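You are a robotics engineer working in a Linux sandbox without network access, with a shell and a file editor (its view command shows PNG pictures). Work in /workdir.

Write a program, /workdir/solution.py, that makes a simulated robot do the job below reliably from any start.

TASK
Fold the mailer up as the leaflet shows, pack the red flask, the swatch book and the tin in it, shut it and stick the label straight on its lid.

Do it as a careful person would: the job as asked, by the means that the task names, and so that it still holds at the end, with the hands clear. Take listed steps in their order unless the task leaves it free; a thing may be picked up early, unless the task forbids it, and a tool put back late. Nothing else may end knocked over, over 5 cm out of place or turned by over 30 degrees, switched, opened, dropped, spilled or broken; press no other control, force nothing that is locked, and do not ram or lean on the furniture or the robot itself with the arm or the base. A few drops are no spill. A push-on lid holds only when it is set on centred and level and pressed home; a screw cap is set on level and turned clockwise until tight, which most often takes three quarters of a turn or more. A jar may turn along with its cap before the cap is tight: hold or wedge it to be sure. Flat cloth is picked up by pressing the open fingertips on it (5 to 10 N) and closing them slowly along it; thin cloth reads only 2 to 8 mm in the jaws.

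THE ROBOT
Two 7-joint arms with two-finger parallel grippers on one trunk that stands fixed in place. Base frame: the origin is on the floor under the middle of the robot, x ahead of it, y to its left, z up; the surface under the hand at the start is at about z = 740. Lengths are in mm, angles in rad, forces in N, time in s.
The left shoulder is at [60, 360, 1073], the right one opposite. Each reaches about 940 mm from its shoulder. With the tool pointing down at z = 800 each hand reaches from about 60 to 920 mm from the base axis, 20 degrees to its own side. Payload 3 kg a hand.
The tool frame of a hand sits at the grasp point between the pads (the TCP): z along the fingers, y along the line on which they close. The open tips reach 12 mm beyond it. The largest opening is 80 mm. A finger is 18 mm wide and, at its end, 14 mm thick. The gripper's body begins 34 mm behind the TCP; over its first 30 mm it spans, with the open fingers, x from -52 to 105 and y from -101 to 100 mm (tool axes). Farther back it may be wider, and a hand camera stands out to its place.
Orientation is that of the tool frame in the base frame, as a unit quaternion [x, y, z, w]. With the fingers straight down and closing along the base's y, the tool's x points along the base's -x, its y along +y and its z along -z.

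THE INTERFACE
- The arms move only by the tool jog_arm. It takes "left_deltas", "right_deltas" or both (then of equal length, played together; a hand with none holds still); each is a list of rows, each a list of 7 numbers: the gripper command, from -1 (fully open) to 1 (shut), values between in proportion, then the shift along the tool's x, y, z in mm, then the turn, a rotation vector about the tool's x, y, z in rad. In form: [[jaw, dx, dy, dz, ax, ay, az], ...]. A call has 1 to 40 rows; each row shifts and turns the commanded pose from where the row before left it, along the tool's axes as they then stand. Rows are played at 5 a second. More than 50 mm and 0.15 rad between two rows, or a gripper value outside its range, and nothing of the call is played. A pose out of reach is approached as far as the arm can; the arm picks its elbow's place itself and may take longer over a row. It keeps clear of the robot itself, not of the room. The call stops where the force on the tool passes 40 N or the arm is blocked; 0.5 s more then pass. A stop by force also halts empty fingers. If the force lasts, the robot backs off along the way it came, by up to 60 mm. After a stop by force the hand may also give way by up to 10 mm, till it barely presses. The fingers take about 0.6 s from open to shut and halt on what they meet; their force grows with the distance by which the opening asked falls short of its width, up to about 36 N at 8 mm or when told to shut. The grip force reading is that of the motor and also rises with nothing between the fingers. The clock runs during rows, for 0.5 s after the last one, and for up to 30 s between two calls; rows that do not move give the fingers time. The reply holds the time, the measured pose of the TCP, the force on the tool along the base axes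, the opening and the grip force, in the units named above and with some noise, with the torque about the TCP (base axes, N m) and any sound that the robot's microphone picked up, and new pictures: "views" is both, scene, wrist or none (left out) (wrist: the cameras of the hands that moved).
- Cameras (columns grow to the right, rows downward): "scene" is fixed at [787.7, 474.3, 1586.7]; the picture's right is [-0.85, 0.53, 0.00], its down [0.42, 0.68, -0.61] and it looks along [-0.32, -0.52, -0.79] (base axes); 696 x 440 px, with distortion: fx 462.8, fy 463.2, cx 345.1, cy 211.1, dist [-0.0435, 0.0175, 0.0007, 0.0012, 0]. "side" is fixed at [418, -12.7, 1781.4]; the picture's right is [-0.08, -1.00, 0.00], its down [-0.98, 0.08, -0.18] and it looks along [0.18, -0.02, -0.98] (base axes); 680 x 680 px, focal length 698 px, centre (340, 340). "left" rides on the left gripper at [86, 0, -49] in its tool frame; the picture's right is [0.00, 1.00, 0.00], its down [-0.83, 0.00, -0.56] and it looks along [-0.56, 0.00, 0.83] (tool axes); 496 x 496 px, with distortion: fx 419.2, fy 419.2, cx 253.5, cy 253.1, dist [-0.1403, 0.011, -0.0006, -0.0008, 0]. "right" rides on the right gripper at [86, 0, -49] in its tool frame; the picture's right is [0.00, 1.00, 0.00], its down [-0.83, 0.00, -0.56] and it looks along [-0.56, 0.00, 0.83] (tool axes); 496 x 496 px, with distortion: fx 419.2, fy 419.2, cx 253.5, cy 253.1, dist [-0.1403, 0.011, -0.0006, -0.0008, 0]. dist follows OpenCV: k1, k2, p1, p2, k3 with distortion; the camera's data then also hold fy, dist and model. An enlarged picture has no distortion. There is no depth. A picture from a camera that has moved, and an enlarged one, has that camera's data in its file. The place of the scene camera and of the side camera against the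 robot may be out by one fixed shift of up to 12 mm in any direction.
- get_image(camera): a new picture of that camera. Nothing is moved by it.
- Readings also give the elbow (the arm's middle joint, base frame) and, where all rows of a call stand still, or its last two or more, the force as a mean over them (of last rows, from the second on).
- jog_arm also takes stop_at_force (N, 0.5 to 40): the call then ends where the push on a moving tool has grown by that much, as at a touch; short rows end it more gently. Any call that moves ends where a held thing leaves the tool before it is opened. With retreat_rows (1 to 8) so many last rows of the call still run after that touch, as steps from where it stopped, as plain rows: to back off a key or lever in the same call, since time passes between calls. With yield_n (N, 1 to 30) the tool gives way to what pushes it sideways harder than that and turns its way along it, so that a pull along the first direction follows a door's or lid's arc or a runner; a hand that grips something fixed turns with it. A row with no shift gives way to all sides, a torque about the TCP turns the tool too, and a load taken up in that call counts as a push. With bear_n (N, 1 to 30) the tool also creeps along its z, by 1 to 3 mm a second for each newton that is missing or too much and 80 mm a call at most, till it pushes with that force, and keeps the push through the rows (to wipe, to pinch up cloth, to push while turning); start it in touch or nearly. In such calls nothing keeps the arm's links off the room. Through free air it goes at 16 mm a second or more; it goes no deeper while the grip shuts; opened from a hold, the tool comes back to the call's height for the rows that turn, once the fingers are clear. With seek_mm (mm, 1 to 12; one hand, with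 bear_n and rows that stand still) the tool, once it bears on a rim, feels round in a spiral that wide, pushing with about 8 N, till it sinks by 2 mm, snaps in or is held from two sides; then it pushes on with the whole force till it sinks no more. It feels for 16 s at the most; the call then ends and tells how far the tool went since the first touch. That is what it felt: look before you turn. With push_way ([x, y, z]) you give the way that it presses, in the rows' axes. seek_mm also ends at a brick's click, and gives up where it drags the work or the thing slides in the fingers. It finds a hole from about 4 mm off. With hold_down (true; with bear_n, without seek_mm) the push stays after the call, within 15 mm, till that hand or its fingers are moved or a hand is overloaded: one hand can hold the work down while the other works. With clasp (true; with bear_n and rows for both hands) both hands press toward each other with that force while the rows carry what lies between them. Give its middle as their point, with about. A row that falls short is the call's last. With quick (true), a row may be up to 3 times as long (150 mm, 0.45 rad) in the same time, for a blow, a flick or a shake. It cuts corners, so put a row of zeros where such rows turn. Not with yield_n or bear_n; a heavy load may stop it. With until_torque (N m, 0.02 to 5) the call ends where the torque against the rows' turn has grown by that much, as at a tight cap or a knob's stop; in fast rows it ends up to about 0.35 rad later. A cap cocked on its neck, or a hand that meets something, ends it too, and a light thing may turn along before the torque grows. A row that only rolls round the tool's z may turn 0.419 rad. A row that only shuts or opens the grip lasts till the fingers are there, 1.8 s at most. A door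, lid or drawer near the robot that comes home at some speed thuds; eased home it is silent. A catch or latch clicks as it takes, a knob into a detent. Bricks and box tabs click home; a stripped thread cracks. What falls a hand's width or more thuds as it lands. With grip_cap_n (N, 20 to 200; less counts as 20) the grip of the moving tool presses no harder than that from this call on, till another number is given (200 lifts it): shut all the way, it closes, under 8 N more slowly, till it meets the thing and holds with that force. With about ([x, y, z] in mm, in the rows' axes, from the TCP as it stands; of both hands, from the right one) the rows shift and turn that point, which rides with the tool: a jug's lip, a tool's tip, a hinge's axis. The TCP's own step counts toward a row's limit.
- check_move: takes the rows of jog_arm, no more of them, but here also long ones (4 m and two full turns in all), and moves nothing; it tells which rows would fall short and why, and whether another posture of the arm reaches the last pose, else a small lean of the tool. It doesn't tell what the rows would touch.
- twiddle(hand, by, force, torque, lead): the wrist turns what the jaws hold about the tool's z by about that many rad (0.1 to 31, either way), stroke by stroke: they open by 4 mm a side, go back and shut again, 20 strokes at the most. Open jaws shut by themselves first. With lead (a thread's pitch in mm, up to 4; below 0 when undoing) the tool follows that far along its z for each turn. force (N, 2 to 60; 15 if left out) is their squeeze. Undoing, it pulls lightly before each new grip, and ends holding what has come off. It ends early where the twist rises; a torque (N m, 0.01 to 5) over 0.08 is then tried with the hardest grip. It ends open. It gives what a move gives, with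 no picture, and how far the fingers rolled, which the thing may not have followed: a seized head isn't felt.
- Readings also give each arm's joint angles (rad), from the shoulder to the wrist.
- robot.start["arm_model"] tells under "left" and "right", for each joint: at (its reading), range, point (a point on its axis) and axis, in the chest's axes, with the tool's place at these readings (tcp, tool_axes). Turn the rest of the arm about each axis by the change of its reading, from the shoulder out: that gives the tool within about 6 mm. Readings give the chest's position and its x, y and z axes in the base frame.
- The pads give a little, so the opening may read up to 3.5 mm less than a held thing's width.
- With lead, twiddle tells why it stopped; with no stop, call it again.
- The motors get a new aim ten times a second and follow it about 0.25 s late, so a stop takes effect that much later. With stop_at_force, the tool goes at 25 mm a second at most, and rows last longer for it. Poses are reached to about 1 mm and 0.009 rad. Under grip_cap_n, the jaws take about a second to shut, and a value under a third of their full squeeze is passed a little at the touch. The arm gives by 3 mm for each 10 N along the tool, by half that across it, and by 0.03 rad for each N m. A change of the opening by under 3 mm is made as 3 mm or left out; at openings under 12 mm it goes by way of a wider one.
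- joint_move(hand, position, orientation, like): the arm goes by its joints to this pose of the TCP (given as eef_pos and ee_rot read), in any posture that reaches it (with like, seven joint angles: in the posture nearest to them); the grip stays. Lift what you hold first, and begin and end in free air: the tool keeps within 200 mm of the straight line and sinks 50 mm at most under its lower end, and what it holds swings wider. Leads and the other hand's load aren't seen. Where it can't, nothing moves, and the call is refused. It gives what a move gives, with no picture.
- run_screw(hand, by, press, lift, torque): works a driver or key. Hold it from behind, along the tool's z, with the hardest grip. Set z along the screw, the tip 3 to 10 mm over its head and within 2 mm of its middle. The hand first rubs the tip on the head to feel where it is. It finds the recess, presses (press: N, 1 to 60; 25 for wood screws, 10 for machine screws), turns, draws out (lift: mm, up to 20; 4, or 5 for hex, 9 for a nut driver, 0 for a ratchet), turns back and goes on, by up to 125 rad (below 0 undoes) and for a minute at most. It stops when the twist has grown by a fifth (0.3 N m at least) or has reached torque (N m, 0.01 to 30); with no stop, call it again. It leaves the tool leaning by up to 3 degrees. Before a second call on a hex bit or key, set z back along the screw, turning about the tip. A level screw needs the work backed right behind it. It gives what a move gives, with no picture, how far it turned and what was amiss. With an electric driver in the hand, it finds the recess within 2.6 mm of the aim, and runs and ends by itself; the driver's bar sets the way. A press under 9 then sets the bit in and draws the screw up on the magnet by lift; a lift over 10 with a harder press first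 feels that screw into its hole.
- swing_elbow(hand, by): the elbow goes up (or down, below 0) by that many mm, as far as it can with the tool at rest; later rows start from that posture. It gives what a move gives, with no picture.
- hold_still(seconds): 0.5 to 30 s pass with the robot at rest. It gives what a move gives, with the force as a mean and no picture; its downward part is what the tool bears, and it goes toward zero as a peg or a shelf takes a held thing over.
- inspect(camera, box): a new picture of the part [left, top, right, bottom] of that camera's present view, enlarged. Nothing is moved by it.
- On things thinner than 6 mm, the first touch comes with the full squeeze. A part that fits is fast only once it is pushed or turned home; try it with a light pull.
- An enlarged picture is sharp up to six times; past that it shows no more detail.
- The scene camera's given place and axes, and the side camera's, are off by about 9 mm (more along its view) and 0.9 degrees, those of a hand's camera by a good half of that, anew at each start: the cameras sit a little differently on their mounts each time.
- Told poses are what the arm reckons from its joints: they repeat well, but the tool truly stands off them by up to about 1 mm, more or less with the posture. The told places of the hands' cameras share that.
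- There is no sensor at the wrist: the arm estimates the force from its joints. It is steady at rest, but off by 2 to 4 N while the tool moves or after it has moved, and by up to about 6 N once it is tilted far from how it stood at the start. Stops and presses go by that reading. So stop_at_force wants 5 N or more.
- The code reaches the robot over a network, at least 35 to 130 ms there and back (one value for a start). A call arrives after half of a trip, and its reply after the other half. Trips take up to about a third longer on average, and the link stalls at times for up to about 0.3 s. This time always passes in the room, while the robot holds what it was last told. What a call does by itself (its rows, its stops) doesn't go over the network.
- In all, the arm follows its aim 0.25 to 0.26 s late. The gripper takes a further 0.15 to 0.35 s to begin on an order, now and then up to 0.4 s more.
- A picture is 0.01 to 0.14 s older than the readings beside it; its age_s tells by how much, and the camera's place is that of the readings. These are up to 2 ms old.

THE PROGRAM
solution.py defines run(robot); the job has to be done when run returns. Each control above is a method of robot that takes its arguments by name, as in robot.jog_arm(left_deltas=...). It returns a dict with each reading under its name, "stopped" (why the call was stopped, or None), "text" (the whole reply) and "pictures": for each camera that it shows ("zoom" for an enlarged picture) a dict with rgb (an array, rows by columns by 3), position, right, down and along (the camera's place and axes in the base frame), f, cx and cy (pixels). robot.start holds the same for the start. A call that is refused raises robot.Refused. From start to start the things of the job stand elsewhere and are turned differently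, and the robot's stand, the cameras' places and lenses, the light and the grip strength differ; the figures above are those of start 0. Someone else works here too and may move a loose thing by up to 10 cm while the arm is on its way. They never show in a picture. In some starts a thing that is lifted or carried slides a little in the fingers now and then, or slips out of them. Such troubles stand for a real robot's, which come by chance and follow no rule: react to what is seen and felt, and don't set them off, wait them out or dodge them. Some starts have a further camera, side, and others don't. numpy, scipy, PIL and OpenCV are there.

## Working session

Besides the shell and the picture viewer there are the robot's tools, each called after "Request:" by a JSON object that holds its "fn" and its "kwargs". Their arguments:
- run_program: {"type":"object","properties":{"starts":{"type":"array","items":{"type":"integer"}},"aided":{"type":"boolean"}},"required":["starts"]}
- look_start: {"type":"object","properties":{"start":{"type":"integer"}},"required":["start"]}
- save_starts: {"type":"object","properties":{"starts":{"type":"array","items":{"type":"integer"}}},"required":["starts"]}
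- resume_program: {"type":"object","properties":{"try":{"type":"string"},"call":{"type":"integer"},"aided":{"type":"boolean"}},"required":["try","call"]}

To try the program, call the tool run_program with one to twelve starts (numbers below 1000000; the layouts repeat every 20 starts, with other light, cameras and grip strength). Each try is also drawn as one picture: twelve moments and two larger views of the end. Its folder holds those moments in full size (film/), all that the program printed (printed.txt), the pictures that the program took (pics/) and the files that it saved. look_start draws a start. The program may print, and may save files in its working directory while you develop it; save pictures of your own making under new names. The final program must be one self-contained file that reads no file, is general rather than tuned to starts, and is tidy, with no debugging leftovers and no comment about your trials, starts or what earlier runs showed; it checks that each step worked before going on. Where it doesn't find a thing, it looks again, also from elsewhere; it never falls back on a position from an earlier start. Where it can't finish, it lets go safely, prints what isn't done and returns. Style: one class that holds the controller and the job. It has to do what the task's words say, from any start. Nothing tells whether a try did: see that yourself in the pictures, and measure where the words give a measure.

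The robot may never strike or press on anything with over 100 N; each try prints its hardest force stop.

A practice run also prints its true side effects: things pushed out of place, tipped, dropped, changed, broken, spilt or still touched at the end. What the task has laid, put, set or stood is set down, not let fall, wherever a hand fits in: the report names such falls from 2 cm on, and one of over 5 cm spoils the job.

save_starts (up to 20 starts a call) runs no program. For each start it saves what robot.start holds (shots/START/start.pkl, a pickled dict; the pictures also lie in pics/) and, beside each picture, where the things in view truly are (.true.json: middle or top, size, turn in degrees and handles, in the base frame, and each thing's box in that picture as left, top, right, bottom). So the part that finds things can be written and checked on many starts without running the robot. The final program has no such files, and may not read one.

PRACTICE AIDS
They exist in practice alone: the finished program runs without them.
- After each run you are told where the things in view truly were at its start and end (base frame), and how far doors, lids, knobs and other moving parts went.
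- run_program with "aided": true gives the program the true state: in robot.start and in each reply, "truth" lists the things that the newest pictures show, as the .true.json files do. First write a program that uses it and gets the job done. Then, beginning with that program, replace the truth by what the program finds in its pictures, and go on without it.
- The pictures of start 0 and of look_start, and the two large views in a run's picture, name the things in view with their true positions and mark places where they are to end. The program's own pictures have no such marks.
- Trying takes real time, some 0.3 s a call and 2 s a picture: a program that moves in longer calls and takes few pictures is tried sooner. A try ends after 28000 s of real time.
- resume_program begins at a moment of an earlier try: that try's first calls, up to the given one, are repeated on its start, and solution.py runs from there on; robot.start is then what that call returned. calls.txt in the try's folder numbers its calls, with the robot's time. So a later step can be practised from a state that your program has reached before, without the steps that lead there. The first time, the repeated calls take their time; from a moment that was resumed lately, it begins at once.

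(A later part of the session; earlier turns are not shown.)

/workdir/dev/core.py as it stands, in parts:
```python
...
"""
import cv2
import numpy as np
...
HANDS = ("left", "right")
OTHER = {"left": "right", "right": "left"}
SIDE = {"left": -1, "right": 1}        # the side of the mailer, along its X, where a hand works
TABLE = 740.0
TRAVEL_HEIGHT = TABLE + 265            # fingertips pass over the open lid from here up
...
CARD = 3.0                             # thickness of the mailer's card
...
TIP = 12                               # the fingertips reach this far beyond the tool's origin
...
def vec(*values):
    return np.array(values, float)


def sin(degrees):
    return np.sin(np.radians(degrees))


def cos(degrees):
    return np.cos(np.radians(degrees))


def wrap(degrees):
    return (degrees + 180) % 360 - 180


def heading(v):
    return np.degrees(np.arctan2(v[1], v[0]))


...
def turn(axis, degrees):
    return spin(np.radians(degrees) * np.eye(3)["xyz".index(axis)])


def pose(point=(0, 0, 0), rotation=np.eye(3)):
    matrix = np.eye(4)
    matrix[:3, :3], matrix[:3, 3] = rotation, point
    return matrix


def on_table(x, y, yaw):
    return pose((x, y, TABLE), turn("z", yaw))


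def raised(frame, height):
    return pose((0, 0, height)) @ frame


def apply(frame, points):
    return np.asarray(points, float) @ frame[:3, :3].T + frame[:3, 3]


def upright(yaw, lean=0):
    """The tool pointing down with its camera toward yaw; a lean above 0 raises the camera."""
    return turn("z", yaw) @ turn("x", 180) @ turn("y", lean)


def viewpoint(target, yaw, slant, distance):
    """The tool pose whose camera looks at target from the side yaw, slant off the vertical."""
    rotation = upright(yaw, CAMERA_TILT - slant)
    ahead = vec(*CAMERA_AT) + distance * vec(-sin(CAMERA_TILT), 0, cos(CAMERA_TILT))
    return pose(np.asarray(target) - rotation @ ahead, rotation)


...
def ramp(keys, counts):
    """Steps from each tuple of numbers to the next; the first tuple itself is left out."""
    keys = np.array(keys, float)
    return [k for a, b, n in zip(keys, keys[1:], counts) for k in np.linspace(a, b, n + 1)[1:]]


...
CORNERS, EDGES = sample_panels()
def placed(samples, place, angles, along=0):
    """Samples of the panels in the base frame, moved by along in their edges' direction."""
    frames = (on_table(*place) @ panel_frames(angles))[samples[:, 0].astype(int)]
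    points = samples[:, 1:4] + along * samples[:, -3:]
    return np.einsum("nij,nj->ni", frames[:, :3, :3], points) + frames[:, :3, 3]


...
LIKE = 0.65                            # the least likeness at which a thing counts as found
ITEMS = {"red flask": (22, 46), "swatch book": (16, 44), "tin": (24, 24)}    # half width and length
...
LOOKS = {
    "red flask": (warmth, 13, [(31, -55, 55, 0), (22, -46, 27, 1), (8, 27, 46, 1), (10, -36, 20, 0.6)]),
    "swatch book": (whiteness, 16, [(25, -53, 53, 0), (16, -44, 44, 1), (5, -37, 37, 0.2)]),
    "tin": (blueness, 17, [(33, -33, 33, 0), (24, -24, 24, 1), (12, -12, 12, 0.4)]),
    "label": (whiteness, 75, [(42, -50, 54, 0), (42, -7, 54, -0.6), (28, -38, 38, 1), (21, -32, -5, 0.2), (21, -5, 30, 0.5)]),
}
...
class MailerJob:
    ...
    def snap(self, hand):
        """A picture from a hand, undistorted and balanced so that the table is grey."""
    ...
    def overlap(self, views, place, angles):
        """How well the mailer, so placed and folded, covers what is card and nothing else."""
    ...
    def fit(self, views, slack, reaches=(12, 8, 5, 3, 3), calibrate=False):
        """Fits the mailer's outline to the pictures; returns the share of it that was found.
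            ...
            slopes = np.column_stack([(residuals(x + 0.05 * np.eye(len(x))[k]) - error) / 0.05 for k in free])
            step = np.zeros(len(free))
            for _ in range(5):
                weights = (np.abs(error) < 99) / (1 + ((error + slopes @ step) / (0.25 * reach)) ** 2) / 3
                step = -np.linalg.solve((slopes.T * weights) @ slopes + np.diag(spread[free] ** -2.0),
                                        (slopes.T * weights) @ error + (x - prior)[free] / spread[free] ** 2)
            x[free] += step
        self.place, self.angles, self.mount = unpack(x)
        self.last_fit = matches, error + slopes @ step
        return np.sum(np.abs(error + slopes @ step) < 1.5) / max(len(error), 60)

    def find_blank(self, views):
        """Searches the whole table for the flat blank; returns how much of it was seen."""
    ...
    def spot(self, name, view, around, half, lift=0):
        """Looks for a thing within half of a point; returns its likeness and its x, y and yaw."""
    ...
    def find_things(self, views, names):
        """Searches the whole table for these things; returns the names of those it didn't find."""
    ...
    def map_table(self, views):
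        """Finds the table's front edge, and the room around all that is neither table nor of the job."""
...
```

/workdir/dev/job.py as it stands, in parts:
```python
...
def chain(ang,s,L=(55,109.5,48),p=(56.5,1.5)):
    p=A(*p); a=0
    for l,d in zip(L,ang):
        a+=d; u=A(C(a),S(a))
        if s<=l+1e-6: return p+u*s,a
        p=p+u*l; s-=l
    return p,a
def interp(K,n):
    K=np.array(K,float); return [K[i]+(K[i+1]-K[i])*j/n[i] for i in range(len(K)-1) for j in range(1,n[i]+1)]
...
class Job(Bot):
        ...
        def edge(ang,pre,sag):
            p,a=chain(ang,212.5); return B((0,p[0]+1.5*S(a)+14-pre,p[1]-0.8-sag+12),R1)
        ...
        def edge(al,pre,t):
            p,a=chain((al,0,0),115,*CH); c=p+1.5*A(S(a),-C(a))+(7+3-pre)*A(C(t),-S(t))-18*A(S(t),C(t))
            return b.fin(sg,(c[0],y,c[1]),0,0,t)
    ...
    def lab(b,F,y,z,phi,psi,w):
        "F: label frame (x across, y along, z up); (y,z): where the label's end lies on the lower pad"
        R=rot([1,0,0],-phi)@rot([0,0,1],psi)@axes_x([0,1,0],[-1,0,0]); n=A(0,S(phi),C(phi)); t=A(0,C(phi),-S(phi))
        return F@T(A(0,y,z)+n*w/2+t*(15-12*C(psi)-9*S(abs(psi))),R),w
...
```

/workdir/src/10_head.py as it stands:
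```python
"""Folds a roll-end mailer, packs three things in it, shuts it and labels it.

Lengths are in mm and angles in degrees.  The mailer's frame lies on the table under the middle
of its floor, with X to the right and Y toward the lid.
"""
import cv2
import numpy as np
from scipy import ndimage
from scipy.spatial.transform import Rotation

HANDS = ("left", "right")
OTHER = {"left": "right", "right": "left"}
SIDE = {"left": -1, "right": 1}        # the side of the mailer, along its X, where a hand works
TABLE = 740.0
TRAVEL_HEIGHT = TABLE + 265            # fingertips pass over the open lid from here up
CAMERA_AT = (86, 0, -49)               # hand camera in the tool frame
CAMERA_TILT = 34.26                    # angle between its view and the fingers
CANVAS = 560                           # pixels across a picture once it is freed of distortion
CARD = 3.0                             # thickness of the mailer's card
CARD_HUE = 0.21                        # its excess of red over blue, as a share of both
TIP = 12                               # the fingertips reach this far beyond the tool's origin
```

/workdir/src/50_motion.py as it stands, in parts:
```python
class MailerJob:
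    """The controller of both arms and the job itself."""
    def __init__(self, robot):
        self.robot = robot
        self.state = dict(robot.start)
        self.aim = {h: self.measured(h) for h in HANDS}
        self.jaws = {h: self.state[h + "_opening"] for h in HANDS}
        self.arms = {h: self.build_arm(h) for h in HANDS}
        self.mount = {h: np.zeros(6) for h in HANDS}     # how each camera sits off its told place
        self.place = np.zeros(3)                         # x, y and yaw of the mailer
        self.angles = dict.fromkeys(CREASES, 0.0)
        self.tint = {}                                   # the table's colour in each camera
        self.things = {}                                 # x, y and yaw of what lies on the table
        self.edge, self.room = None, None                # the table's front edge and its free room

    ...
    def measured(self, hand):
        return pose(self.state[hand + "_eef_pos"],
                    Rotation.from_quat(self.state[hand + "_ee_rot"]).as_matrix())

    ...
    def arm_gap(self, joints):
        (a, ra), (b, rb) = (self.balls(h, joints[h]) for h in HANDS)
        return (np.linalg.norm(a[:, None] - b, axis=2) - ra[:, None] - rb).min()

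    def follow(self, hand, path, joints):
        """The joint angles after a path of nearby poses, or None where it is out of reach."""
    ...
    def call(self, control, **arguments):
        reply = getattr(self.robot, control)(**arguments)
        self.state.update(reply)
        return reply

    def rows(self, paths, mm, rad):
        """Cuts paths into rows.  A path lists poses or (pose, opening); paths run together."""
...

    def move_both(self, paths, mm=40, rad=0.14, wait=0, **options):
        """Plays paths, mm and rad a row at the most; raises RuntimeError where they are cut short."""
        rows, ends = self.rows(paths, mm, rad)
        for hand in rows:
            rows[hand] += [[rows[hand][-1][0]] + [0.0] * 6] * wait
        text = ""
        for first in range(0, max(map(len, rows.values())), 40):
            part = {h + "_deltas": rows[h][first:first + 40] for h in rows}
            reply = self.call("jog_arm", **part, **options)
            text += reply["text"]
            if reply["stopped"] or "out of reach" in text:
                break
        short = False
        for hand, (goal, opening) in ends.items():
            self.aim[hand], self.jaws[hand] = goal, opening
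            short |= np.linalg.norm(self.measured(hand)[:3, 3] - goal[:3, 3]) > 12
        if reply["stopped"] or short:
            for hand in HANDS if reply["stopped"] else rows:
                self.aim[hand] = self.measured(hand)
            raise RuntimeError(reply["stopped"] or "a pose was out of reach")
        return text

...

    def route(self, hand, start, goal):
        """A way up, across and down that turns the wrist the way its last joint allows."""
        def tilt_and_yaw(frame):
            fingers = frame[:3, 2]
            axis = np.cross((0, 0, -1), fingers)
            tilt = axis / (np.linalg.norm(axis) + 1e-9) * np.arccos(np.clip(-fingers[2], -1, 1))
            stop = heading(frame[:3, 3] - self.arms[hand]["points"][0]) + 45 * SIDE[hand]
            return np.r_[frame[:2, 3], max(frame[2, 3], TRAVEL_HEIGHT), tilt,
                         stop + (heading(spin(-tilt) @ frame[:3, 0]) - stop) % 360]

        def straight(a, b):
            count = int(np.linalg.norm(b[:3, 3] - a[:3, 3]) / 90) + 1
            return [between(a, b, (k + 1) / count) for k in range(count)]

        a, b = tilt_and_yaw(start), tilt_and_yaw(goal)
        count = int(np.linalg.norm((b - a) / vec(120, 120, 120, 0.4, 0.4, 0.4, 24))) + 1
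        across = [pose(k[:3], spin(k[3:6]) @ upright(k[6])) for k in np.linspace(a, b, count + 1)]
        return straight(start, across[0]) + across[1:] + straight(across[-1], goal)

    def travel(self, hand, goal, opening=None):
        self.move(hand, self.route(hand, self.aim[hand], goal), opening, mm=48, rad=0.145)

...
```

View /workdir/tmp/a.png

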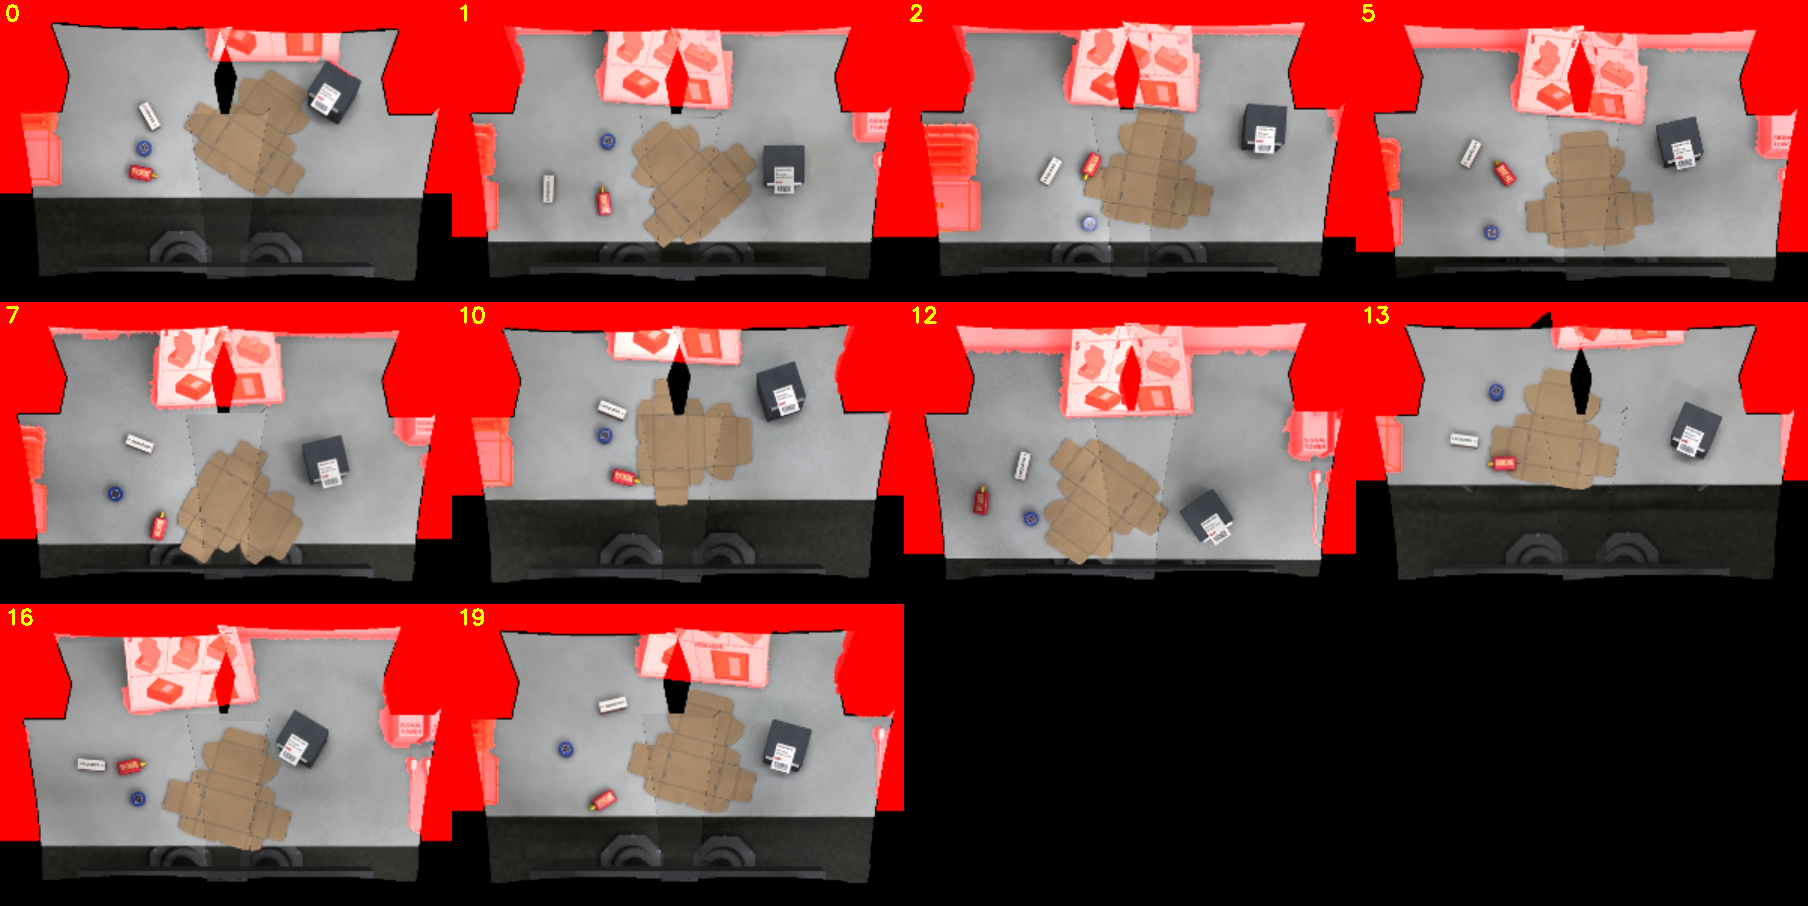

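```bash
cd /workdir; cat > src/40_zones.py <<'E'


# The map of the table.
CELL, MAP_HALF, MAP_FRAME = 5, (500, 750), on_table(550, 0, 0)
MAP = np.dstack(np.meshgrid(np.arange(50, 1051, CELL), np.arange(-750, 751, CELL), TABLE, indexing="ij"))

# Zones that the mailer or the hands take up: X from and to, Y from and to, and the lowest height.
BLANK = [(-143, 143, -112, 112, 0), (-211, 211, -58, 58, 0), (-128, 128, 112, 215, 0), (-78, 78, 215, 270, 0)]
FRONT_ZONE = BLANK + [(-45, 45, -232, -112, 0)]
BACK_ZONE = [(-22, 22, 270, 425, 0), (-110, 110, 130, 400, 30), (-105, 105, -175, -20, 30)]
CARRY_ZONE = [(-80, 80, -160, 45, 55), (-170, 170, -75, -40, 55)]
EAR_ZONE = [(140, 245, 30, 95, 0), (80, 300, -175, 90, 30)]
SIDE_ZONE = EAR_ZONE + [(200, 255, -20, 20, 0), (95, 345, -125, 50, 30), (95, 300, 50, 125, 30)]
CLOSING_ZONE = [(-460, -95, -110, 110, 40), (-460, 460, -45, 195, 85)]


def footprint(name):
    """The rectangle that a thing stands on, and its height; the label's is that of its feeder."""
    if name == "label":
        return -62, 62, -38, 106, 80
    return -ITEMS[name][0], ITEMS[name][0], -ITEMS[name][1], ITEMS[name][1], 20


def discs(zone, side=1):
    """Discs (x, y, height, radius) that cover a zone, mirrored to that side."""
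    def middles(low, high):
        count = int((high - low) / 25) + 1
        return low + (np.arange(count) + 0.5) * (high - low) / count

    return np.array([(side * x, y, z, 13) for x0, x1, y0, y1, z in zone
                     for x in middles(x0, x1) for y in middles(y0, y1)])


def shifted(spots, places):
    """The discs as they lie for each of many places (x, y, yaw)."""
    x, y, yaw = np.reshape(places, (-1, 3)).T[..., None]
    u, v, height, radius = spots.T
    return np.stack(np.broadcast_arrays(x + cos(yaw) * u - sin(yaw) * v, y + sin(yaw) * u + cos(yaw) * v,
                                        height, radius), axis=-1).astype(np.float32)


def grid(*axes):
    return np.stack(np.meshgrid(*axes), axis=-1).reshape(-1, len(axes)).astype(float)


def hand_discs(tool, opening):
    """Discs that cover the fingers, body and camera of a hand."""
    parts = [(0, sign * (opening / 2 + 8), z, 10) for sign in (-1, 1) for z in (2, -16)]
    parts += [(0, y, -58, 24) for y in np.linspace(-80, 80, 7)] + [(90, 0, -66, 20), (-40, 0, -64, 18)]
    parts += [(0, 0, z, 52) for z in (-130, -190, -250)]
    points, radii = apply(tool, np.array(parts)[:, :3]), np.array(parts)[:, 3]
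    return np.column_stack([points[:, :2], points[:, 2] - TABLE - radii, radii])
E
cat > src/45_poses.py <<'E'


# ---------------------------------------------------------------------- poses in the mailer's frame

LID_CHAIN = ((56.5, 1.5), (55, 109.5, 48))             # back wall, lid and tuck, seen along X
SIDE_CHAIN = ((93.2, 1.5), (55, 7, 53))                # outer wall, its top and lining, seen along Y
OPEN_LID = pose((0, 57.3, 56.5), turn("x", -13))       # the lid at rest on the finished walls


def on_chain(chain, angles, distance):
    """The point that far along a chain of panels, and the normal of the outer face there."""
    point, slope = vec(*chain[0]), 0
    for length, angle in zip(chain[1], angles):
        slope += angle
        point = point + min(length, distance) * vec(cos(slope), sin(slope))
        distance -= length
        if distance <= 1e-6:
            break
    return point, vec(sin(slope), -cos(slope))


def toward(side):
    """The yaw of the mailer's X on that side."""
    return 90 - 90 * side


def touching(point, rotation, part):
    """The pose that brings a part of the tool to a point."""
    return pose(np.asarray(point, float) - rotation @ np.asarray(part, float), rotation)


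def floor_press(x, y, z, yaw, lean):
    return pose((x, y, z), upright(yaw, -lean))


def wall_grip(side, y, z, x=55):
    """Astride the front wall, leaning out to that side."""
    return pose((side * x, y, z), turn("x", 2.5) @ upright(toward(side), -18))


def inner_finger(side, point, opening, forward=0, outward=0):
    """The camera to the front, and the tip of the finger that is nearer the middle at a point."""
    rotation = turn("y", side * outward) @ upright(-90, -forward)
    return touching(vec(side, 1, 1) * point, rotation, (0, side * (opening / 2 + 7), TIP)), opening


def ear_push(side, end, wall, angle, gap=0, radius=None):
    """A fingertip on the outside of the ear at the front (end -1) or back (end 1) wall."""
    radius = radius or np.interp(angle, (40, 70), (42, 37))
    forward, outward = (30, np.interp(angle, (10, 70), (12, 0))) if end > 0 else (0, 0)
    off = 1.5 + gap + 9 * abs(cos(angle)) + 12 * sin(angle) + forward / 3 * max(0, cos(angle))
    point = (vec(90.5, end * (56.5 + 42 * cos(wall)), 29) + radius * vec(cos(angle), -end * sin(angle), 0)
             + off * vec(sin(angle), end * cos(angle), 0))
    return inner_finger(side, point, 80, forward, outward)


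def flap_edge(side, wall, squeeze, outward):
    """The shut fingers' side against the free edge of a straight side flap."""
    point, normal = on_chain(SIDE_CHAIN, (wall, 0, 0), 115)
    x, z = (point + 1.5 * normal + (10 - squeeze) * vec(cos(outward), -sin(outward))
            - 18 * vec(sin(outward), cos(outward)))
    return inner_finger(side, (x, 0, z), 0, 0, outward)


def flap_face(side, wall, top, lining, along, opening):
    """The inner fingertip on the outer face of the lining."""
    point, normal = on_chain(SIDE_CHAIN, (wall, top, lining), 62 + along)
    x, z = point + 1.5 * normal + 7 * vec(cos(22), -sin(22))
    return inner_finger(side, (x, 0, z), opening, 0, 22)


def flap_pinch(side, x, z, opening, outward):
    """The jaws over the rolled side, with the outer pad's tip at x and z."""
    x, z = vec(x, z) - (opening + 7) * vec(cos(outward), -sin(outward))
    return inner_finger(side, (x, 0, z), opening, 0, outward)


def level(side, point, tilt, part=(-9, 0, TIP)):
    """The hand coming from that side, tilted from the vertical, with its camera up."""
    return touching(point, upright(toward(-side), tilt), part)


def tuck_grip(side, bend=0, above=0, x=5):
    return OPEN_LID @ pose((0, 0, 109.5), turn("x", bend)) @ pose((side * x, 0, 25 + above), upright(toward(side), -8))


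def wing_push(side, angle, opening=40, gap=0, radius=36, tilt=75, height=68):
    """The front fingertip on the outside of a wing of the open lid."""
    x, y = (vec(82.5, 0) + radius * vec(cos(angle), -sin(angle))
            + (1.5 + gap + 7 * abs(cos(angle))) * vec(sin(angle), cos(angle)))
    return OPEN_LID @ level(side, (side * x, y + 7 + opening / 2, height), tilt, (9, 0, TIP)), opening


def tuck_push(angle, gap=0):
    """The front fingertip on the outside of the tuck."""
    point, normal = on_chain(LID_CHAIN, (90, -13, angle), 201.5)
    y, z = point + (1.5 + gap + 7 * abs(normal[0])) * normal
    return pose((-5, y + 37, z + TIP), upright(0)), 60


def lid_push(lid, along, opening, gap=0):
    """The rear fingertip on the outside of the lid."""
    point, normal = on_chain(LID_CHAIN, (90, lid), 55 + along)
    y, z = point + 1.5 * normal
    return pose((0, y + gap - opening / 2, z + TIP), upright(0)), opening


def lid_straddle(lid, tuck, opening):
    """The rear fingertip on the lid and the front one on the tuck."""
    crease, normal = on_chain(LID_CHAIN, (90, lid, tuck), 164.501)
    tips = [lid_push(lid, along, opening) for along in np.arange(20, 105, 0.25)]
    return min(tips, key=lambda t: abs((t[0][1:3, 3] - (opening / 2, TIP) - crease) @ normal - 1.5))


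def label_grip(side, slant, y, z, pitch, opening):
    """Coming from one side, with the label's free end at y and z on the lower pad.

    The frame is the label's, at its free end; the pads slope by pitch.
    """
    rotation = turn("x", -pitch) @ turn("z", side * slant) @ np.array([[-side, 0, 0], [0, 0, 1], [0, side, 0]])
    normal, down = vec(0, sin(pitch), cos(pitch)), vec(0, cos(pitch), -sin(pitch))
    point = vec(0, y, z) + normal * opening / 2 + down * (15 - TIP * cos(slant) - 9 * sin(slant))
    return pose(point, rotation), opening
E
python3 - <<'E'
p='/workdir/src/50_motion.py'; s=open(p).read()
a=s.index('    def move_both('); b=s.index('    def route(')
s=s[:a]+'''    def move_both(self, paths, mm=40, rad=0.14, wait=0, loaded=False):
        """Plays paths, mm and rad a row at the most; raises RuntimeError where they are cut short.

        Unless the hand is loaded, it goes on where card that was between the fingers slides out.
        """
        rows, ends = self.rows(paths, mm, rad)
        for hand in rows:
            rows[hand] += [[rows[hand][-1][0]] + [0.0] * 6] * wait
        for first in range(0, max(map(len, rows.values())), 40):
            reply = self.call("jog_arm", **{h + "_deltas": rows[h][first:first + 40] for h in rows})
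            if reply["stopped"] or "out of reach" in reply["text"]:
                break
        trouble, self.last_hand = reply["stopped"], hand
        for hand, (goal, opening) in ends.items():
            self.aim[hand], self.jaws[hand] = goal, opening
            if self.distance(hand, goal) > 20:
                trouble = trouble or "a pose was out of reach"
        if not trouble:
            return
        for hand in HANDS if reply["stopped"] else rows:
            self.aim[hand] = self.measured(hand)
        if loaded or "left the tool" not in trouble:
            raise RuntimeError(trouble)
        done = int(np.argmin([sum(self.distance(h, path[min(k, len(path) - 1)]) for h, path in paths.items())
                              for k in range(max(map(len, paths.values())))]))
        for hand, path in paths.items():
            goal = path[min(done, len(path) - 1)]
            self.jaws[hand] = goal[1] if isinstance(goal, tuple) else self.jaws[hand]
        self.move_both({h: path[min(done, len(path) - 1):] for h, path in paths.items()}, mm, rad, wait)

    def distance(self, hand, goal):
        goal = goal[0] if isinstance(goal, tuple) else goal
        return np.linalg.norm(self.measured(hand)[:3, 3] - goal[:3, 3])

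    def move(self, hand, path=None, opening=None, frame=np.eye(4), **options):
        """Moves one hand along a path or to a pose; the jaws go to opening as it sets off."""
        path = [self.aim[hand]] if path is None else path if isinstance(path, list) else [path]
        if opening is not None:
            self.jaws[hand] = opening
        self.move_both({hand: [(frame @ p[0], p[1]) if isinstance(p, tuple) else frame @ p for p in path]},
                       **options)

    def work(self, hand, path, opening=None, **options):
        """Like move, with the poses in the mailer's frame."""
        self.move(hand, path, opening, on_table(*self.place), **options)

    def grip(self, hand, opening):
        """Opens or shuts the jaws; returns how far apart they end."""
        self.move(hand, opening=opening, wait=4)
        return self.state[hand + "_opening"]

    def dwell(self, seconds):
        """Keeps a crease bent, so that it springs back less."""
        self.call("hold_still", seconds=seconds)

'''+s[b:]
s=s.replace('''        self.state.update(reply)
        return reply
''','''        self.state.update(reply)
        self.clicked |= any("heard" in line and "click" in line for line in reply.get("text", "").splitlines())
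        return reply
''')
a=s.index('    def travel(')
s=s[:a]+'''    def travel(self, hand, goal, opening=None, loaded=False):
        self.move(hand, self.route(hand, self.aim[hand], goal), opening, mm=48, rad=0.145, loaded=loaded)

    def park(self, *hands):
        for hand in hands:
            if self.distance(hand, self.parked(hand)) > 20:
                self.travel(hand, self.parked(hand))

    @staticmethod
    def parked(hand):
        return pose((480, -500 * SIDE[hand], TABLE + 290), upright(180))

    def rehearse(self, *legs):
        """The least gap between the arms as each hand in turn travels to a path and follows it."""
        joints, tools, gap = {h: self.joints(h) for h in HANDS}, dict(self.aim), np.inf
        for hand, path in legs:
            for goal in self.route(hand, tools[hand], path[0]) + path[1:]:
                joints[hand], tools[hand] = self.follow(hand, [goal], joints[hand]), goal
                if joints[hand] is None:
                    return -np.inf
                gap = min(gap, self.arm_gap(joints))
        return gap

    def in_reach(self, hand, path):
        """Whether the robot itself expects the hand to travel to a path and follow it."""
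        rows, _ = self.rows({hand: self.route(hand, self.aim[hand], path[0]) + path[1:]}, 2000, 1.5)
        return "fall short" not in self.robot.check_move(**{hand + "_deltas": rows[hand][:40]})["text"]

    def withdraw(self):
        """Lets go and brings both hands clear, the one that moved last first."""
        for hand in (self.last_hand, OTHER[self.last_hand]):
            for _ in range(3):
                try:
                    if self.measured(hand)[2, 3] < TRAVEL_HEIGHT - 20:
                        if self.state[hand + "_opening"] > 1.5:
                            self.grip(hand, min(80, self.state[hand + "_opening"] + 14))
                        self.move(hand, self.aim[hand] @ pose((0, 0, -30)), mm=10)
                    self.park(hand)
                    break
                except RuntimeError:
                    continue
'''
s=s.replace('''        self.edge, self.room''','''        self.last_hand, self.clicked = "left", False
        self.edge, self.room''')
open(p,'w').write(s)

p='/workdir/src/60_see.py'; s=open(p).read()
s=s.replace("        self.last_fit = matches, error + slopes @ step\n","")
s+='''
    def search(self, views, scan):
        """The place, and the angles of the creases to scan, with which the mailer covers the card best."""
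        place, angles = self.place.copy(), dict(self.angles)
        best = self.overlap(views, place, angles)
        for size in (32, 16, 8, 4, 2):
            moves = [(sign * size * move, {}) for move in np.diag([1, 1, 0.4]) for sign in (-1, 1)]
            moves += [(0, {crease: angle}) for crease, choices in scan.items() for angle in choices]
            for _ in range(6):
                before = best
                for shift, change in moves:
                    score = self.overlap(views, place + shift, {**angles, **change})
                    if score > best + 6:
                        best, place, angles = score, place + shift, {**angles, **change}
                if best == before:
                    break
        return place, angles

    def outlooks(self, hand, target, slant, distance, turns):
        """Yields a picture from each of these directions that the hand can take up."""
        for offset in turns:
            goal = viewpoint(target, 180 + SIDE[hand] * offset, slant, distance)
            if self.rehearse((hand, [goal])) > 25 and self.in_reach(hand, [goal]):
                self.travel(hand, goal)
                yield self.snap(hand)

    def look(self, *hands, scan=None):
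        """Finds anew where the mailer lies and how it is folded; scan lists angles to try for creases."""
        scan, views = scan or {}, []
        points = placed(CORNERS, self.place, self.angles)
        target = (points.min(axis=0) + points.max(axis=0)) / 2 * (1, 1, 0.7) + (0, 0, 0.3 * TABLE)
        sources = itertools.cycle([self.outlooks(h, target, 30, 440, (65, 125, 95, 30)) for h in hands])
        for _ in range(4 * len(hands)):
            views += itertools.islice(next(sources), 1)
            if len(views) < 2:
                continue
            before = self.place, self.angles
            self.place, self.angles = self.search(views[-2:], scan)
            slack = {c: 12 if c in scan else 1.5 + 0.03 * abs(a) for c, a in self.angles.items()}
            if self.fit(views[-2:], slack, (8, 5, 3, 3)) > 0.5:
                return
            self.place, self.angles = before
        raise RuntimeError("the mailer isn't seen as expected")

    def approach(self, hand, goal, opening=None):
        """Travels to a pose in the mailer's frame and makes sure that the mailer is still there."""
        goal, opening = goal if isinstance(goal, tuple) else (goal, opening)
        self.travel(hand, on_table(*self.place) @ goal, opening)
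        views = [self.snap(hand)]
        place, _ = self.search(views, {})
        gain = self.overlap(views, place, self.angles) - self.overlap(views, self.place, self.angles)
        if gain > 2000 and np.linalg.norm((place - self.place) * (1, 1, 2)) > 14:
            raise RuntimeError("the mailer was moved")
'''
open(p,'w').write(s)
p='/workdir/src/10_head.py'; s=open(p).read()
s=s.replace('import cv2','import itertools\n\nimport cv2'); open(p,'w').write(s)
E
cat >> src/65_things.py <<'E'

    def overview(self, shift=0):
        """A picture from each hand, from high over its half of the table."""
        for hand in (self.last_hand, OTHER[self.last_hand]):
            self.travel(hand, viewpoint((490 + shift, -260 * SIDE[hand], TABLE), 180, 15, 620))
        return [self.snap(hand) for hand in HANDS]

    def locate(self, names, views=None):
        """Finds these things on the table, from elsewhere too where it has to."""
        for shift in (0, 150, 70):
            names = self.find_things(views or self.overview(shift), names)
            views = None
            if not names:
                return
        raise RuntimeError("not found: " + ", ".join(names))

    def survey(self):
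        """Finds the blank, uses it to calibrate the hands' cameras, and maps the table."""
        views = self.overview()
        if self.find_blank(views) < 0.6 and self.find_blank(views := self.overview(120)) < 0.6:
            raise RuntimeError("the mailer isn't found")
        middle, close = apply(on_table(*self.place), (0, 70, 0)), []
        self.park("right")
        for hand in HANDS:
            close += itertools.islice(self.outlooks(hand, middle, 15, 440, (100, -35, 60, 0)), 2)
            self.park(hand)
        self.mount = {hand: np.zeros(6) for hand in HANDS}
        self.fit(views + close, {}, (16, 12, 8, 5, 3, 3), calibrate=True)
        if min(self.fit([view], {}, (3,)) for view in close) < 0.5 or self.fit(close, {}, (3, 3)) < 0.65:
            raise RuntimeError("the pictures of the mailer don't agree")
        self.locate(LOOKS, views)
        self.map_table(views + close)
E
cat > src/70_plan.py <<'E'

    # ------------------------------------------------------------------ planning

    def card_discs(self, every=5):
        """Discs along the edges of the mailer as it is folded now, in its own frame."""
        points = placed(EDGES[EDGES[:, 3] == 0][::every], (0, 0, 0), self.angles) - (0, 0, TABLE)
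        return np.column_stack([points, np.full(len(points), 4)])

    def overlaps(self, spots):
        """For each set of discs: how deep they reach into each thing and into all that is fixed."""
        x, y, height, radius = np.moveaxis(spots, -1, 0)
        rows, columns = (np.clip(np.rint((v - MAP[0, 0, k]) / CELL), 0, MAP.shape[k] - 1).astype(int)
                         for k, v in enumerate((x, y)))
        depths = {"fixed": np.where(height < 280, radius - self.room[rows, columns], -99).max(axis=-1)}
        for name, (px, py, yaw) in self.things.items():
            x0, x1, y0, y1, top = footprint(name)
            u, v = cos(yaw) * (x - px) + sin(yaw) * (y - py), cos(yaw) * (y - py) - sin(yaw) * (x - px)
            apart = np.hypot(u - u.clip(x0, x1), v - v.clip(y0, y1))
            apart = np.hypot(u, v) - x1 if name == "tin" else apart
            depths[name] = np.where(height < top, radius - apart, -99).max(axis=-1)
        return depths

    def crowding(self, spots, item_cost=120):
        """What it costs to take up each set of discs: little for items, which can be put aside."""
        return sum(item_cost * (depth > -4) if name in ITEMS else 3 * (depth + 12).clip(0) ** 2
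                   for name, depth in self.overlaps(spots).items())

    def overhang(self, places, points, margin):
        """What it costs that these points of the mailer come near the table's front edge."""
        x = shifted(np.array([(*point, 0, 0) for point in points]), places)[..., 0].min(axis=1)
        return 3 * (self.edge + margin - x).clip(0) ** 2

    def best_place(self, zone, yaws, ideal):
        """Cost and place where the mailer lies on the table with room for work in a zone."""
        places = grid(np.arange(380, 641, 12), np.arange(-160, 261, 12), yaws)
        costs = (self.crowding(shifted(np.vstack([zone, self.card_discs(8)]), places))
                 + self.overhang(places, grid((-93, 93), (-57, 57)), 25)
                 + 0.005 * (((places - ideal) * (1, 0.7, 4)) ** 2).sum(axis=1)
                 + 0.2 * np.linalg.norm((places - self.place)[:, :2], axis=1))
        return costs.min(), places[costs.argmin()]

    def place_for_back(self):
        """The hand that raises the back wall, and where the mailer has to lie for that."""
        options = []
        for hand in HANDS:
            ideal = vec(490, 100 * SIDE[hand], -90 - 70 * SIDE[hand])
            cost, place = self.best_place(discs(BACK_ZONE), ideal[2] + np.arange(-30, 31, 10), ideal)
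            options.append((cost + abs(wrap(place[2] - self.place[2])), hand, place))
        return min(options, key=lambda option: option[0])[1:]

    def place_for(self, zone):
        """Where the mailer has to lie, with its lid away from the robot, for work in a zone."""
        return self.best_place(zone, [-90], (520, 30, -90))[1]

    def way_to(self, goal):
        """Places along which the mailer gets to the goal, by way of one bend at the most."""
        goal = np.r_[goal[:2], self.place[2] + wrap(goal[2] - self.place[2])]
        spots = np.vstack([self.card_discs(8), discs(CARRY_ZONE)[::2]])
        bends = np.array([self.place + part * (goal - self.place) for part in (0.5, 0.15, 0.85)])
        bends = (bends[:, None] + grid((0, -60, 60), (0, -60, 60, 120), (0, -30, 30))).reshape(-1, 3)
        ways = np.array([ramp([self.place, bend, goal], (10, 10)) for bend in bends])
        costs = self.crowding(shifted(spots, ways), 0) + self.overhang(ways, [(0, 0)], 50)
        lengths = np.linalg.norm(np.diff(ways, axis=1) * (1, 1, 3), axis=2).sum(axis=1)
        swept = self.crowding(shifted(spots, ways).reshape(len(ways), -1, 4))
        return ways[(costs.reshape(len(ways), -1).mean(axis=1) + swept + 0.3 * lengths).argmin()]

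    def make_room(self, spots):
        """Puts aside the items that lie under these discs."""
        spots = spots.reshape(-1, 4)
        for _ in range(5):
            blocking = [name for name, depth in self.overlaps(spots).items() if name in ITEMS and depth > -3]
            if not blocking:
                return
            self.attempt(self.put_aside, max(blocking, key=lambda name: self.things[name][1]), spots)
        raise RuntimeError("there is no room on the table")
E
cat > src/75_items.py <<'E'

    # ------------------------------------------------------------------ handling the items

    def grasps(self, name, place):
        """Costs and poses of the ways for the left hand to take an item that lies at a place."""
        options = []
        for angle in range(0, 360, 30 if name == "tin" else 180):
            ahead = 0 if name == "tin" else 12
            tool = (on_table(*place[:2], place[2] + 90 + angle)
                    @ pose((ahead, 0, GRASP_HEIGHT[name]), upright(0)))
            spots = hand_discs(tool, 2 * ITEMS[name][0] + 14)
            depths = self.overlaps(spots)
            cost = sum((0.5 if other in ITEMS else 3) * max(depth + 6, 0) ** 2
                       for other, depth in depths.items() if other != name)
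            dead = heading(tool[:3, 3] - self.arms["left"]["points"][0]) + 45 * SIDE["left"]
            cost += 20 * max(0, 30 - abs(wrap(heading(tool[:3, 0]) - dead))) + 3 * self.card_clash(spots) ** 2
            options.append((cost + 15 * (name == "red flask" and angle > 0)
                            + 0.05 * abs(wrap(heading(tool[:3, 0]) - 160)), tool))
        return sorted(options, key=lambda option: option[0])

    def card_clash(self, spots):
        """How deep these discs reach into the panels of the mailer that stand up."""
        card = shifted(self.card_discs(1), self.place)[0]
        apart = np.linalg.norm(spots[:, None, :2] - card[:, :2], axis=2) - spots[:, 3:] - 4
        return max(0, -np.where(card[:, 2] > spots[:, 2:3].clip(6), apart, 0).min())

    def pick_up(self, name):
        """Takes an item just off the table; returns where it lies in the tool's frame."""
        width = 2 * ITEMS[name][0]
        self.park("right")
        for _ in range(4):
            tool = self.grasps(name, self.things[name])[0][1]
            if self.distance("left", raised(tool, 85)) > 3:
                self.travel("left", raised(tool, 85), width + 14)
            likeness, place = self.spot(name, self.snap("left"), self.things[name], (30, 30))
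            if likeness < LIKE:
                self.locate([name])
                self.park("right")
                continue
            moved, self.things[name] = np.linalg.norm((place - self.things[name])[:2]), place
            if moved < 8:
                break
        else:
            raise RuntimeError(f"the {name} isn't seen well")
        tool = min((t for _, t in self.grasps(name, place)), key=lambda t: -t[:3, 0] @ tool[:3, 0])
        self.move("left", raised(tool, 28), width + 14, mm=20)
        self.move("left", tool, mm=8, wait=1)
        if abs(self.grip("left", 0) - width) > 5:
            raise RuntimeError(f"the {name} isn't in the fingers")
        self.carry(name, [raised(tool, 26)], 8)
        return np.linalg.inv(tool) @ on_table(*place)

    def carry(self, name, path, mm):
        """Moves an item along a path and checks that it is still held."""
        self.move("left", path, mm=mm, wait=1, loaded=True)
        if abs(self.state["left_opening"] - 2 * ITEMS[name][0]) > 5:
            raise RuntimeError(f"the {name} slipped")

    def low_route(self, goal):
        """A level way for the left hand from where it is to above or below a pose."""
        height = self.aim["left"][2, 3]
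        return [raised(p, height - p[2, 3]) for p in self.route("left", self.aim["left"], goal)]

    def put_aside(self, name, spots):
        """Moves an item to a free place, away from these discs and from where the mailer will be."""
        others = {other: place for other, place in self.things.items() if other != name}
        tool = self.grasps(name, self.things[name])[0][1]
        held = np.linalg.inv(tool) @ on_table(*self.things[name])
        places = grid(np.arange(self.edge + 45, 800, 15), np.arange(60, 560, 15), (180, 150, 120, 90))
        own = np.vstack([hand_discs(pose((0, 0, TABLE + 19), upright(0)), 70),
                         discs([(-58, 34, -26, 26, 0)])])
        self.things, kept = others, self.things
        costs = self.crowding(shifted(own, places), 3000)
        self.things = kept
        for zone, weight in ((spots, 3), (self.future_discs(), 0.15)):
            tree = cKDTree(zone[zone[:, 2] < 20, :2])
            apart = tree.query(shifted(own[own[:, 2] < 20], places)[..., :2])[0].min(axis=1)
            costs += weight * (42 - apart).clip(0) ** 2
        costs += 0.3 * np.linalg.norm(places[:, :2] - tool[:2, 3], axis=1) + 0.2 * (180 - places[:, 2])
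        costs += 5 * (np.linalg.norm(places[:, :2] - (60, 360), axis=1) - 700).clip(0)
        costs += 5 * (330 - places[:, 0]).clip(0)
        x, y, yaw = places[costs.argmin()]
        held = self.pick_up(name)
        goal = pose((x, y, TABLE + GRASP_HEIGHT[name]), upright(yaw))
        self.carry(name, self.low_route(goal), 25)
        self.carry(name, [raised(goal, 6)], 8)
        self.move("left", goal, mm=2, wait=1)
        self.grip("left", 2 * ITEMS[name][0] + 14)
        self.move("left", raised(goal, 85), mm=20)
        lies = goal @ held
        self.things[name] = vec(*lies[:2, 3], heading(lies[:3, 0]))

    def future_discs(self):
        """Where the mailer and the hands are likely to need the table later on."""
        flaps = discs([(-211, 211, -62, 66, 0)])
        zones = [shifted(discs(BLANK), self.place)]
        if self.angles["back"] < 45:
            zones.append(shifted(discs(BLANK + BACK_ZONE), self.place_for_back()[1]))
        for side in (-1, 1):
            zone = discs(SIDE_ZONE, side)
            zones.append(shifted(np.vstack([zone, flaps]), self.place_for(zone)))
        return np.hstack(zones)[0]

    def lies_in_box(self, name):
        """Looks into the box; returns the item's X, Y and yaw there, or None."""
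        frame = on_table(*self.place)
        self.travel("left", frame @ viewpoint((0, 0, 20), -90, 8, 330))
        likeness, place = self.spot(name, self.snap("left"), self.place, (75, 75), CARD)
        inside = np.r_[apply(np.linalg.inv(frame), (*place[:2], 0))[:2], place[2] - self.place[2]]
        if likeness > LIKE - 0.1 and abs(inside[0]) < 72 and abs(inside[1]) < 35:
            return inside
        return None

    def pack(self, name):
        """Lays an item in its place in the box."""
        def over(x, z, y=-12):
            return frame @ pose((x, y, z), upright(-90))

        self.look(*HANDS)
        frame, (x, z), width = on_table(*self.place), PLACE_IN_BOX[name], 2 * ITEMS[name][0]
        self.pick_up(name)
        self.things.pop(name)
        try:
            start = np.linalg.inv(frame) @ self.aim["left"]
            beside = over(min(start[0, 3], -230), 45, start[1, 3])
            self.carry(name, self.low_route(beside) + self.low_route(over(-230, 45, -50))[-1:], 25)
            self.carry(name, [over(-200, 100, -50), over(x, 100, -50), over(x, 100), over(x, 82)], 25)
            self.carry(name, [over(x, z)], 6)
        except RuntimeError:
            self.withdraw()
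            self.locate([name])
            raise
        self.grip("left", width + 6)
        if name == "swatch book":
            self.move("left", [(over(x - (w - width - 6) / 2, z), w) for w in np.linspace(width + 6, 64, 8)], wait=3)
            self.move("left", over(x - 13, 50), mm=10)
            self.move("left", over(-1, 50, -8), 0, wait=3)
            self.move("left", over(-1, z, -8), mm=6)
            self.move("left", [(over(w / 8 - 1, z, -8), w) for w in np.linspace(0, 32, 8)], wait=3)
            x = 3
        self.move("left", [over(x, 50), over(x, 100), over(x, 110, -50)])
        if self.lies_in_box(name) is None:
            self.locate([name])
            raise RuntimeError(f"the {name} isn't in the box")
E
cat >> src/35_things.py <<'E'
E
sed -i 's/^ITEMS = .*/&\nGRASP_HEIGHT = {"red flask": 18, "swatch book": 17, "tin": 19}\nPLACE_IN_BOX = {"red flask": (-31, 26.5), "swatch book": (37, 26.5), "tin": (3, 34)}    # X and height of the tool/' src/35_things.py
sed -i 's/^from scipy.spatial.transform/from scipy.spatial import cKDTree\n&/' src/10_head.py
cat > src/80_fold.py <<'E'

    # ------------------------------------------------------------------ front and back wall

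    def front_postures(self):
        """The holding and the lifting hand, X, and the lifter's rotation, for the front wall."""
        frame, options = on_table(*self.place), []
        for lean, tilt, lifter, x, side in itertools.product((0, 12, -12), (2, 6), HANDS, (28, -28), (1, -1)):
            rotation = turn("x", -tilt) @ upright(toward(side), lean)
            hold = [frame @ floor_press(x, 46, z, 90, 30) for z in (70, 12)]
            lift = [frame @ self.front_finger(x, rotation, y, z)
                    for y, z in ((-118, 60), (-118, 0), (-60, 42), (-26, 27))]
            gap = self.rehearse((OTHER[lifter], hold), (lifter, lift))
            cost = (5 * max(0, 22 - gap) + abs(lean) + 3 * tilt
                    + sum(self.crowding(hand_discs(tool, 80)) for tool in (hold[1], lift[1])) / 10)
            if gap > 3:
                options.append((cost, lifter, x, rotation, hold, lift))
        for _, lifter, x, rotation, hold, lift in sorted(options, key=lambda option: option[0]):
            if self.in_reach(OTHER[lifter], hold) and self.in_reach(lifter, lift):
                return OTHER[lifter], lifter, x, rotation
        raise RuntimeError("the front wall is out of reach")

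    @staticmethod
    def front_finger(x, rotation, y, z):
        """The open hand with the lowest outer corner of its rear finger at x, y and z."""
        tip = touching((x, y, z), rotation, (0, 54 * np.sign(rotation[1, 1]), TIP))
        return raised(tip, 9 * abs(rotation[2, 0]))

    def feel_table(self, hand, touch):
        """How far above its told height the table is met by a fingertip at this pose."""
        self.work(hand, raised(touch, 6), mm=12)
        self.work(hand, raised(touch, -2), mm=2, wait=2)
        return np.clip(self.measured(hand)[2, 3] - TABLE - touch[2, 3], -1, 1.5)

    def fold_front(self):
        """One hand holds the floor down; the other lifts the front wall by its edge and overbends it."""
        def at(y, z):
            return self.front_finger(x, rotation, y, z + ground + 0.4)

        def arc(angle, radius):
            return at(-56.5 - radius * cos(angle), radius * sin(angle))

        scan = {"front": range(0, 100, 10)}
        self.look(*HANDS, scan=scan)
        self.make_room(shifted(discs(FRONT_ZONE), self.place))
        self.park(*HANDS)
        (holder, lifter, x, rotation), ground = self.front_postures(), 0
        self.approach(holder, floor_press(x, 46, 70, 90, 30), 80)
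        self.approach(lifter, at(-130, 70), 80)
        self.work(holder, floor_press(x, 46, 23, 90, 30), mm=15)
        self.work(holder, floor_press(x, 46, 10.3, 90, 30), mm=2, wait=1)
        if self.angles["front"] < 12:
            ground = self.feel_table(lifter, self.front_finger(x, rotation, -117, 0))
            self.work(lifter, [arc(0, 60), arc(0, 52.7)], mm=1.5, wait=1)
            self.work(lifter, [arc(a, 52.7 + a / 60) for a in np.arange(2.5, 53, 2.5)], wait=5)
            self.work(lifter, [arc(a, 53.5) for a in range(48, 24, -4)] + [arc(20, 57), arc(16, 62)], wait=1)
        self.work(lifter, [at(-117, 8), at(-108, 8)], mm=15)
        self.work(lifter, [arc(a, np.interp(a, (12, 45, 90), (51, 46, 41))) for a in range(15, 141, 5)], wait=2)
        self.dwell(8)
        self.work(lifter, [arc(a, 41) for a in range(130, 79, -10)] + [at(-100, 42), at(-110, 80)])
        self.park(lifter)
        self.work(holder, floor_press(x, 46, 40, 90, 30), mm=10)
        self.angles["front"] = 80
        self.look(holder, lifter, scan=scan)
        if self.angles["front"] < 60:
            raise RuntimeError("the front wall isn't up")

    def take_hold(self, hand, side):
        """Grips the front wall near its end on that side."""
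        top = -56.5 - 28 * cos(self.angles["front"])
        self.approach(hand, wall_grip(side, top, 130, 88), 50)
        self.work(hand, wall_grip(side, top, 36), mm=15)
        self.work(hand, [(wall_grip(side, -57.7, 36), 20)], mm=3)
        if not 1.5 < self.grip(hand, 0) < 5:
            raise RuntimeError("the front wall isn't in the fingers")
        self.angles["front"] = 88

    def let_go(self, hand):
        self.grip(hand, 40)
        self.move(hand, raised(self.aim[hand], 50), mm=15)

    def bring(self, goal, zone, holds):
        """Carries the mailer to a goal with room in a zone, in the first of the holds (hand, side) that can."""
        way = self.way_to(goal)
        self.make_room(np.vstack([*shifted(self.card_discs(3), way), shifted(zone, goal)[0]]))
        self.park(*HANDS)
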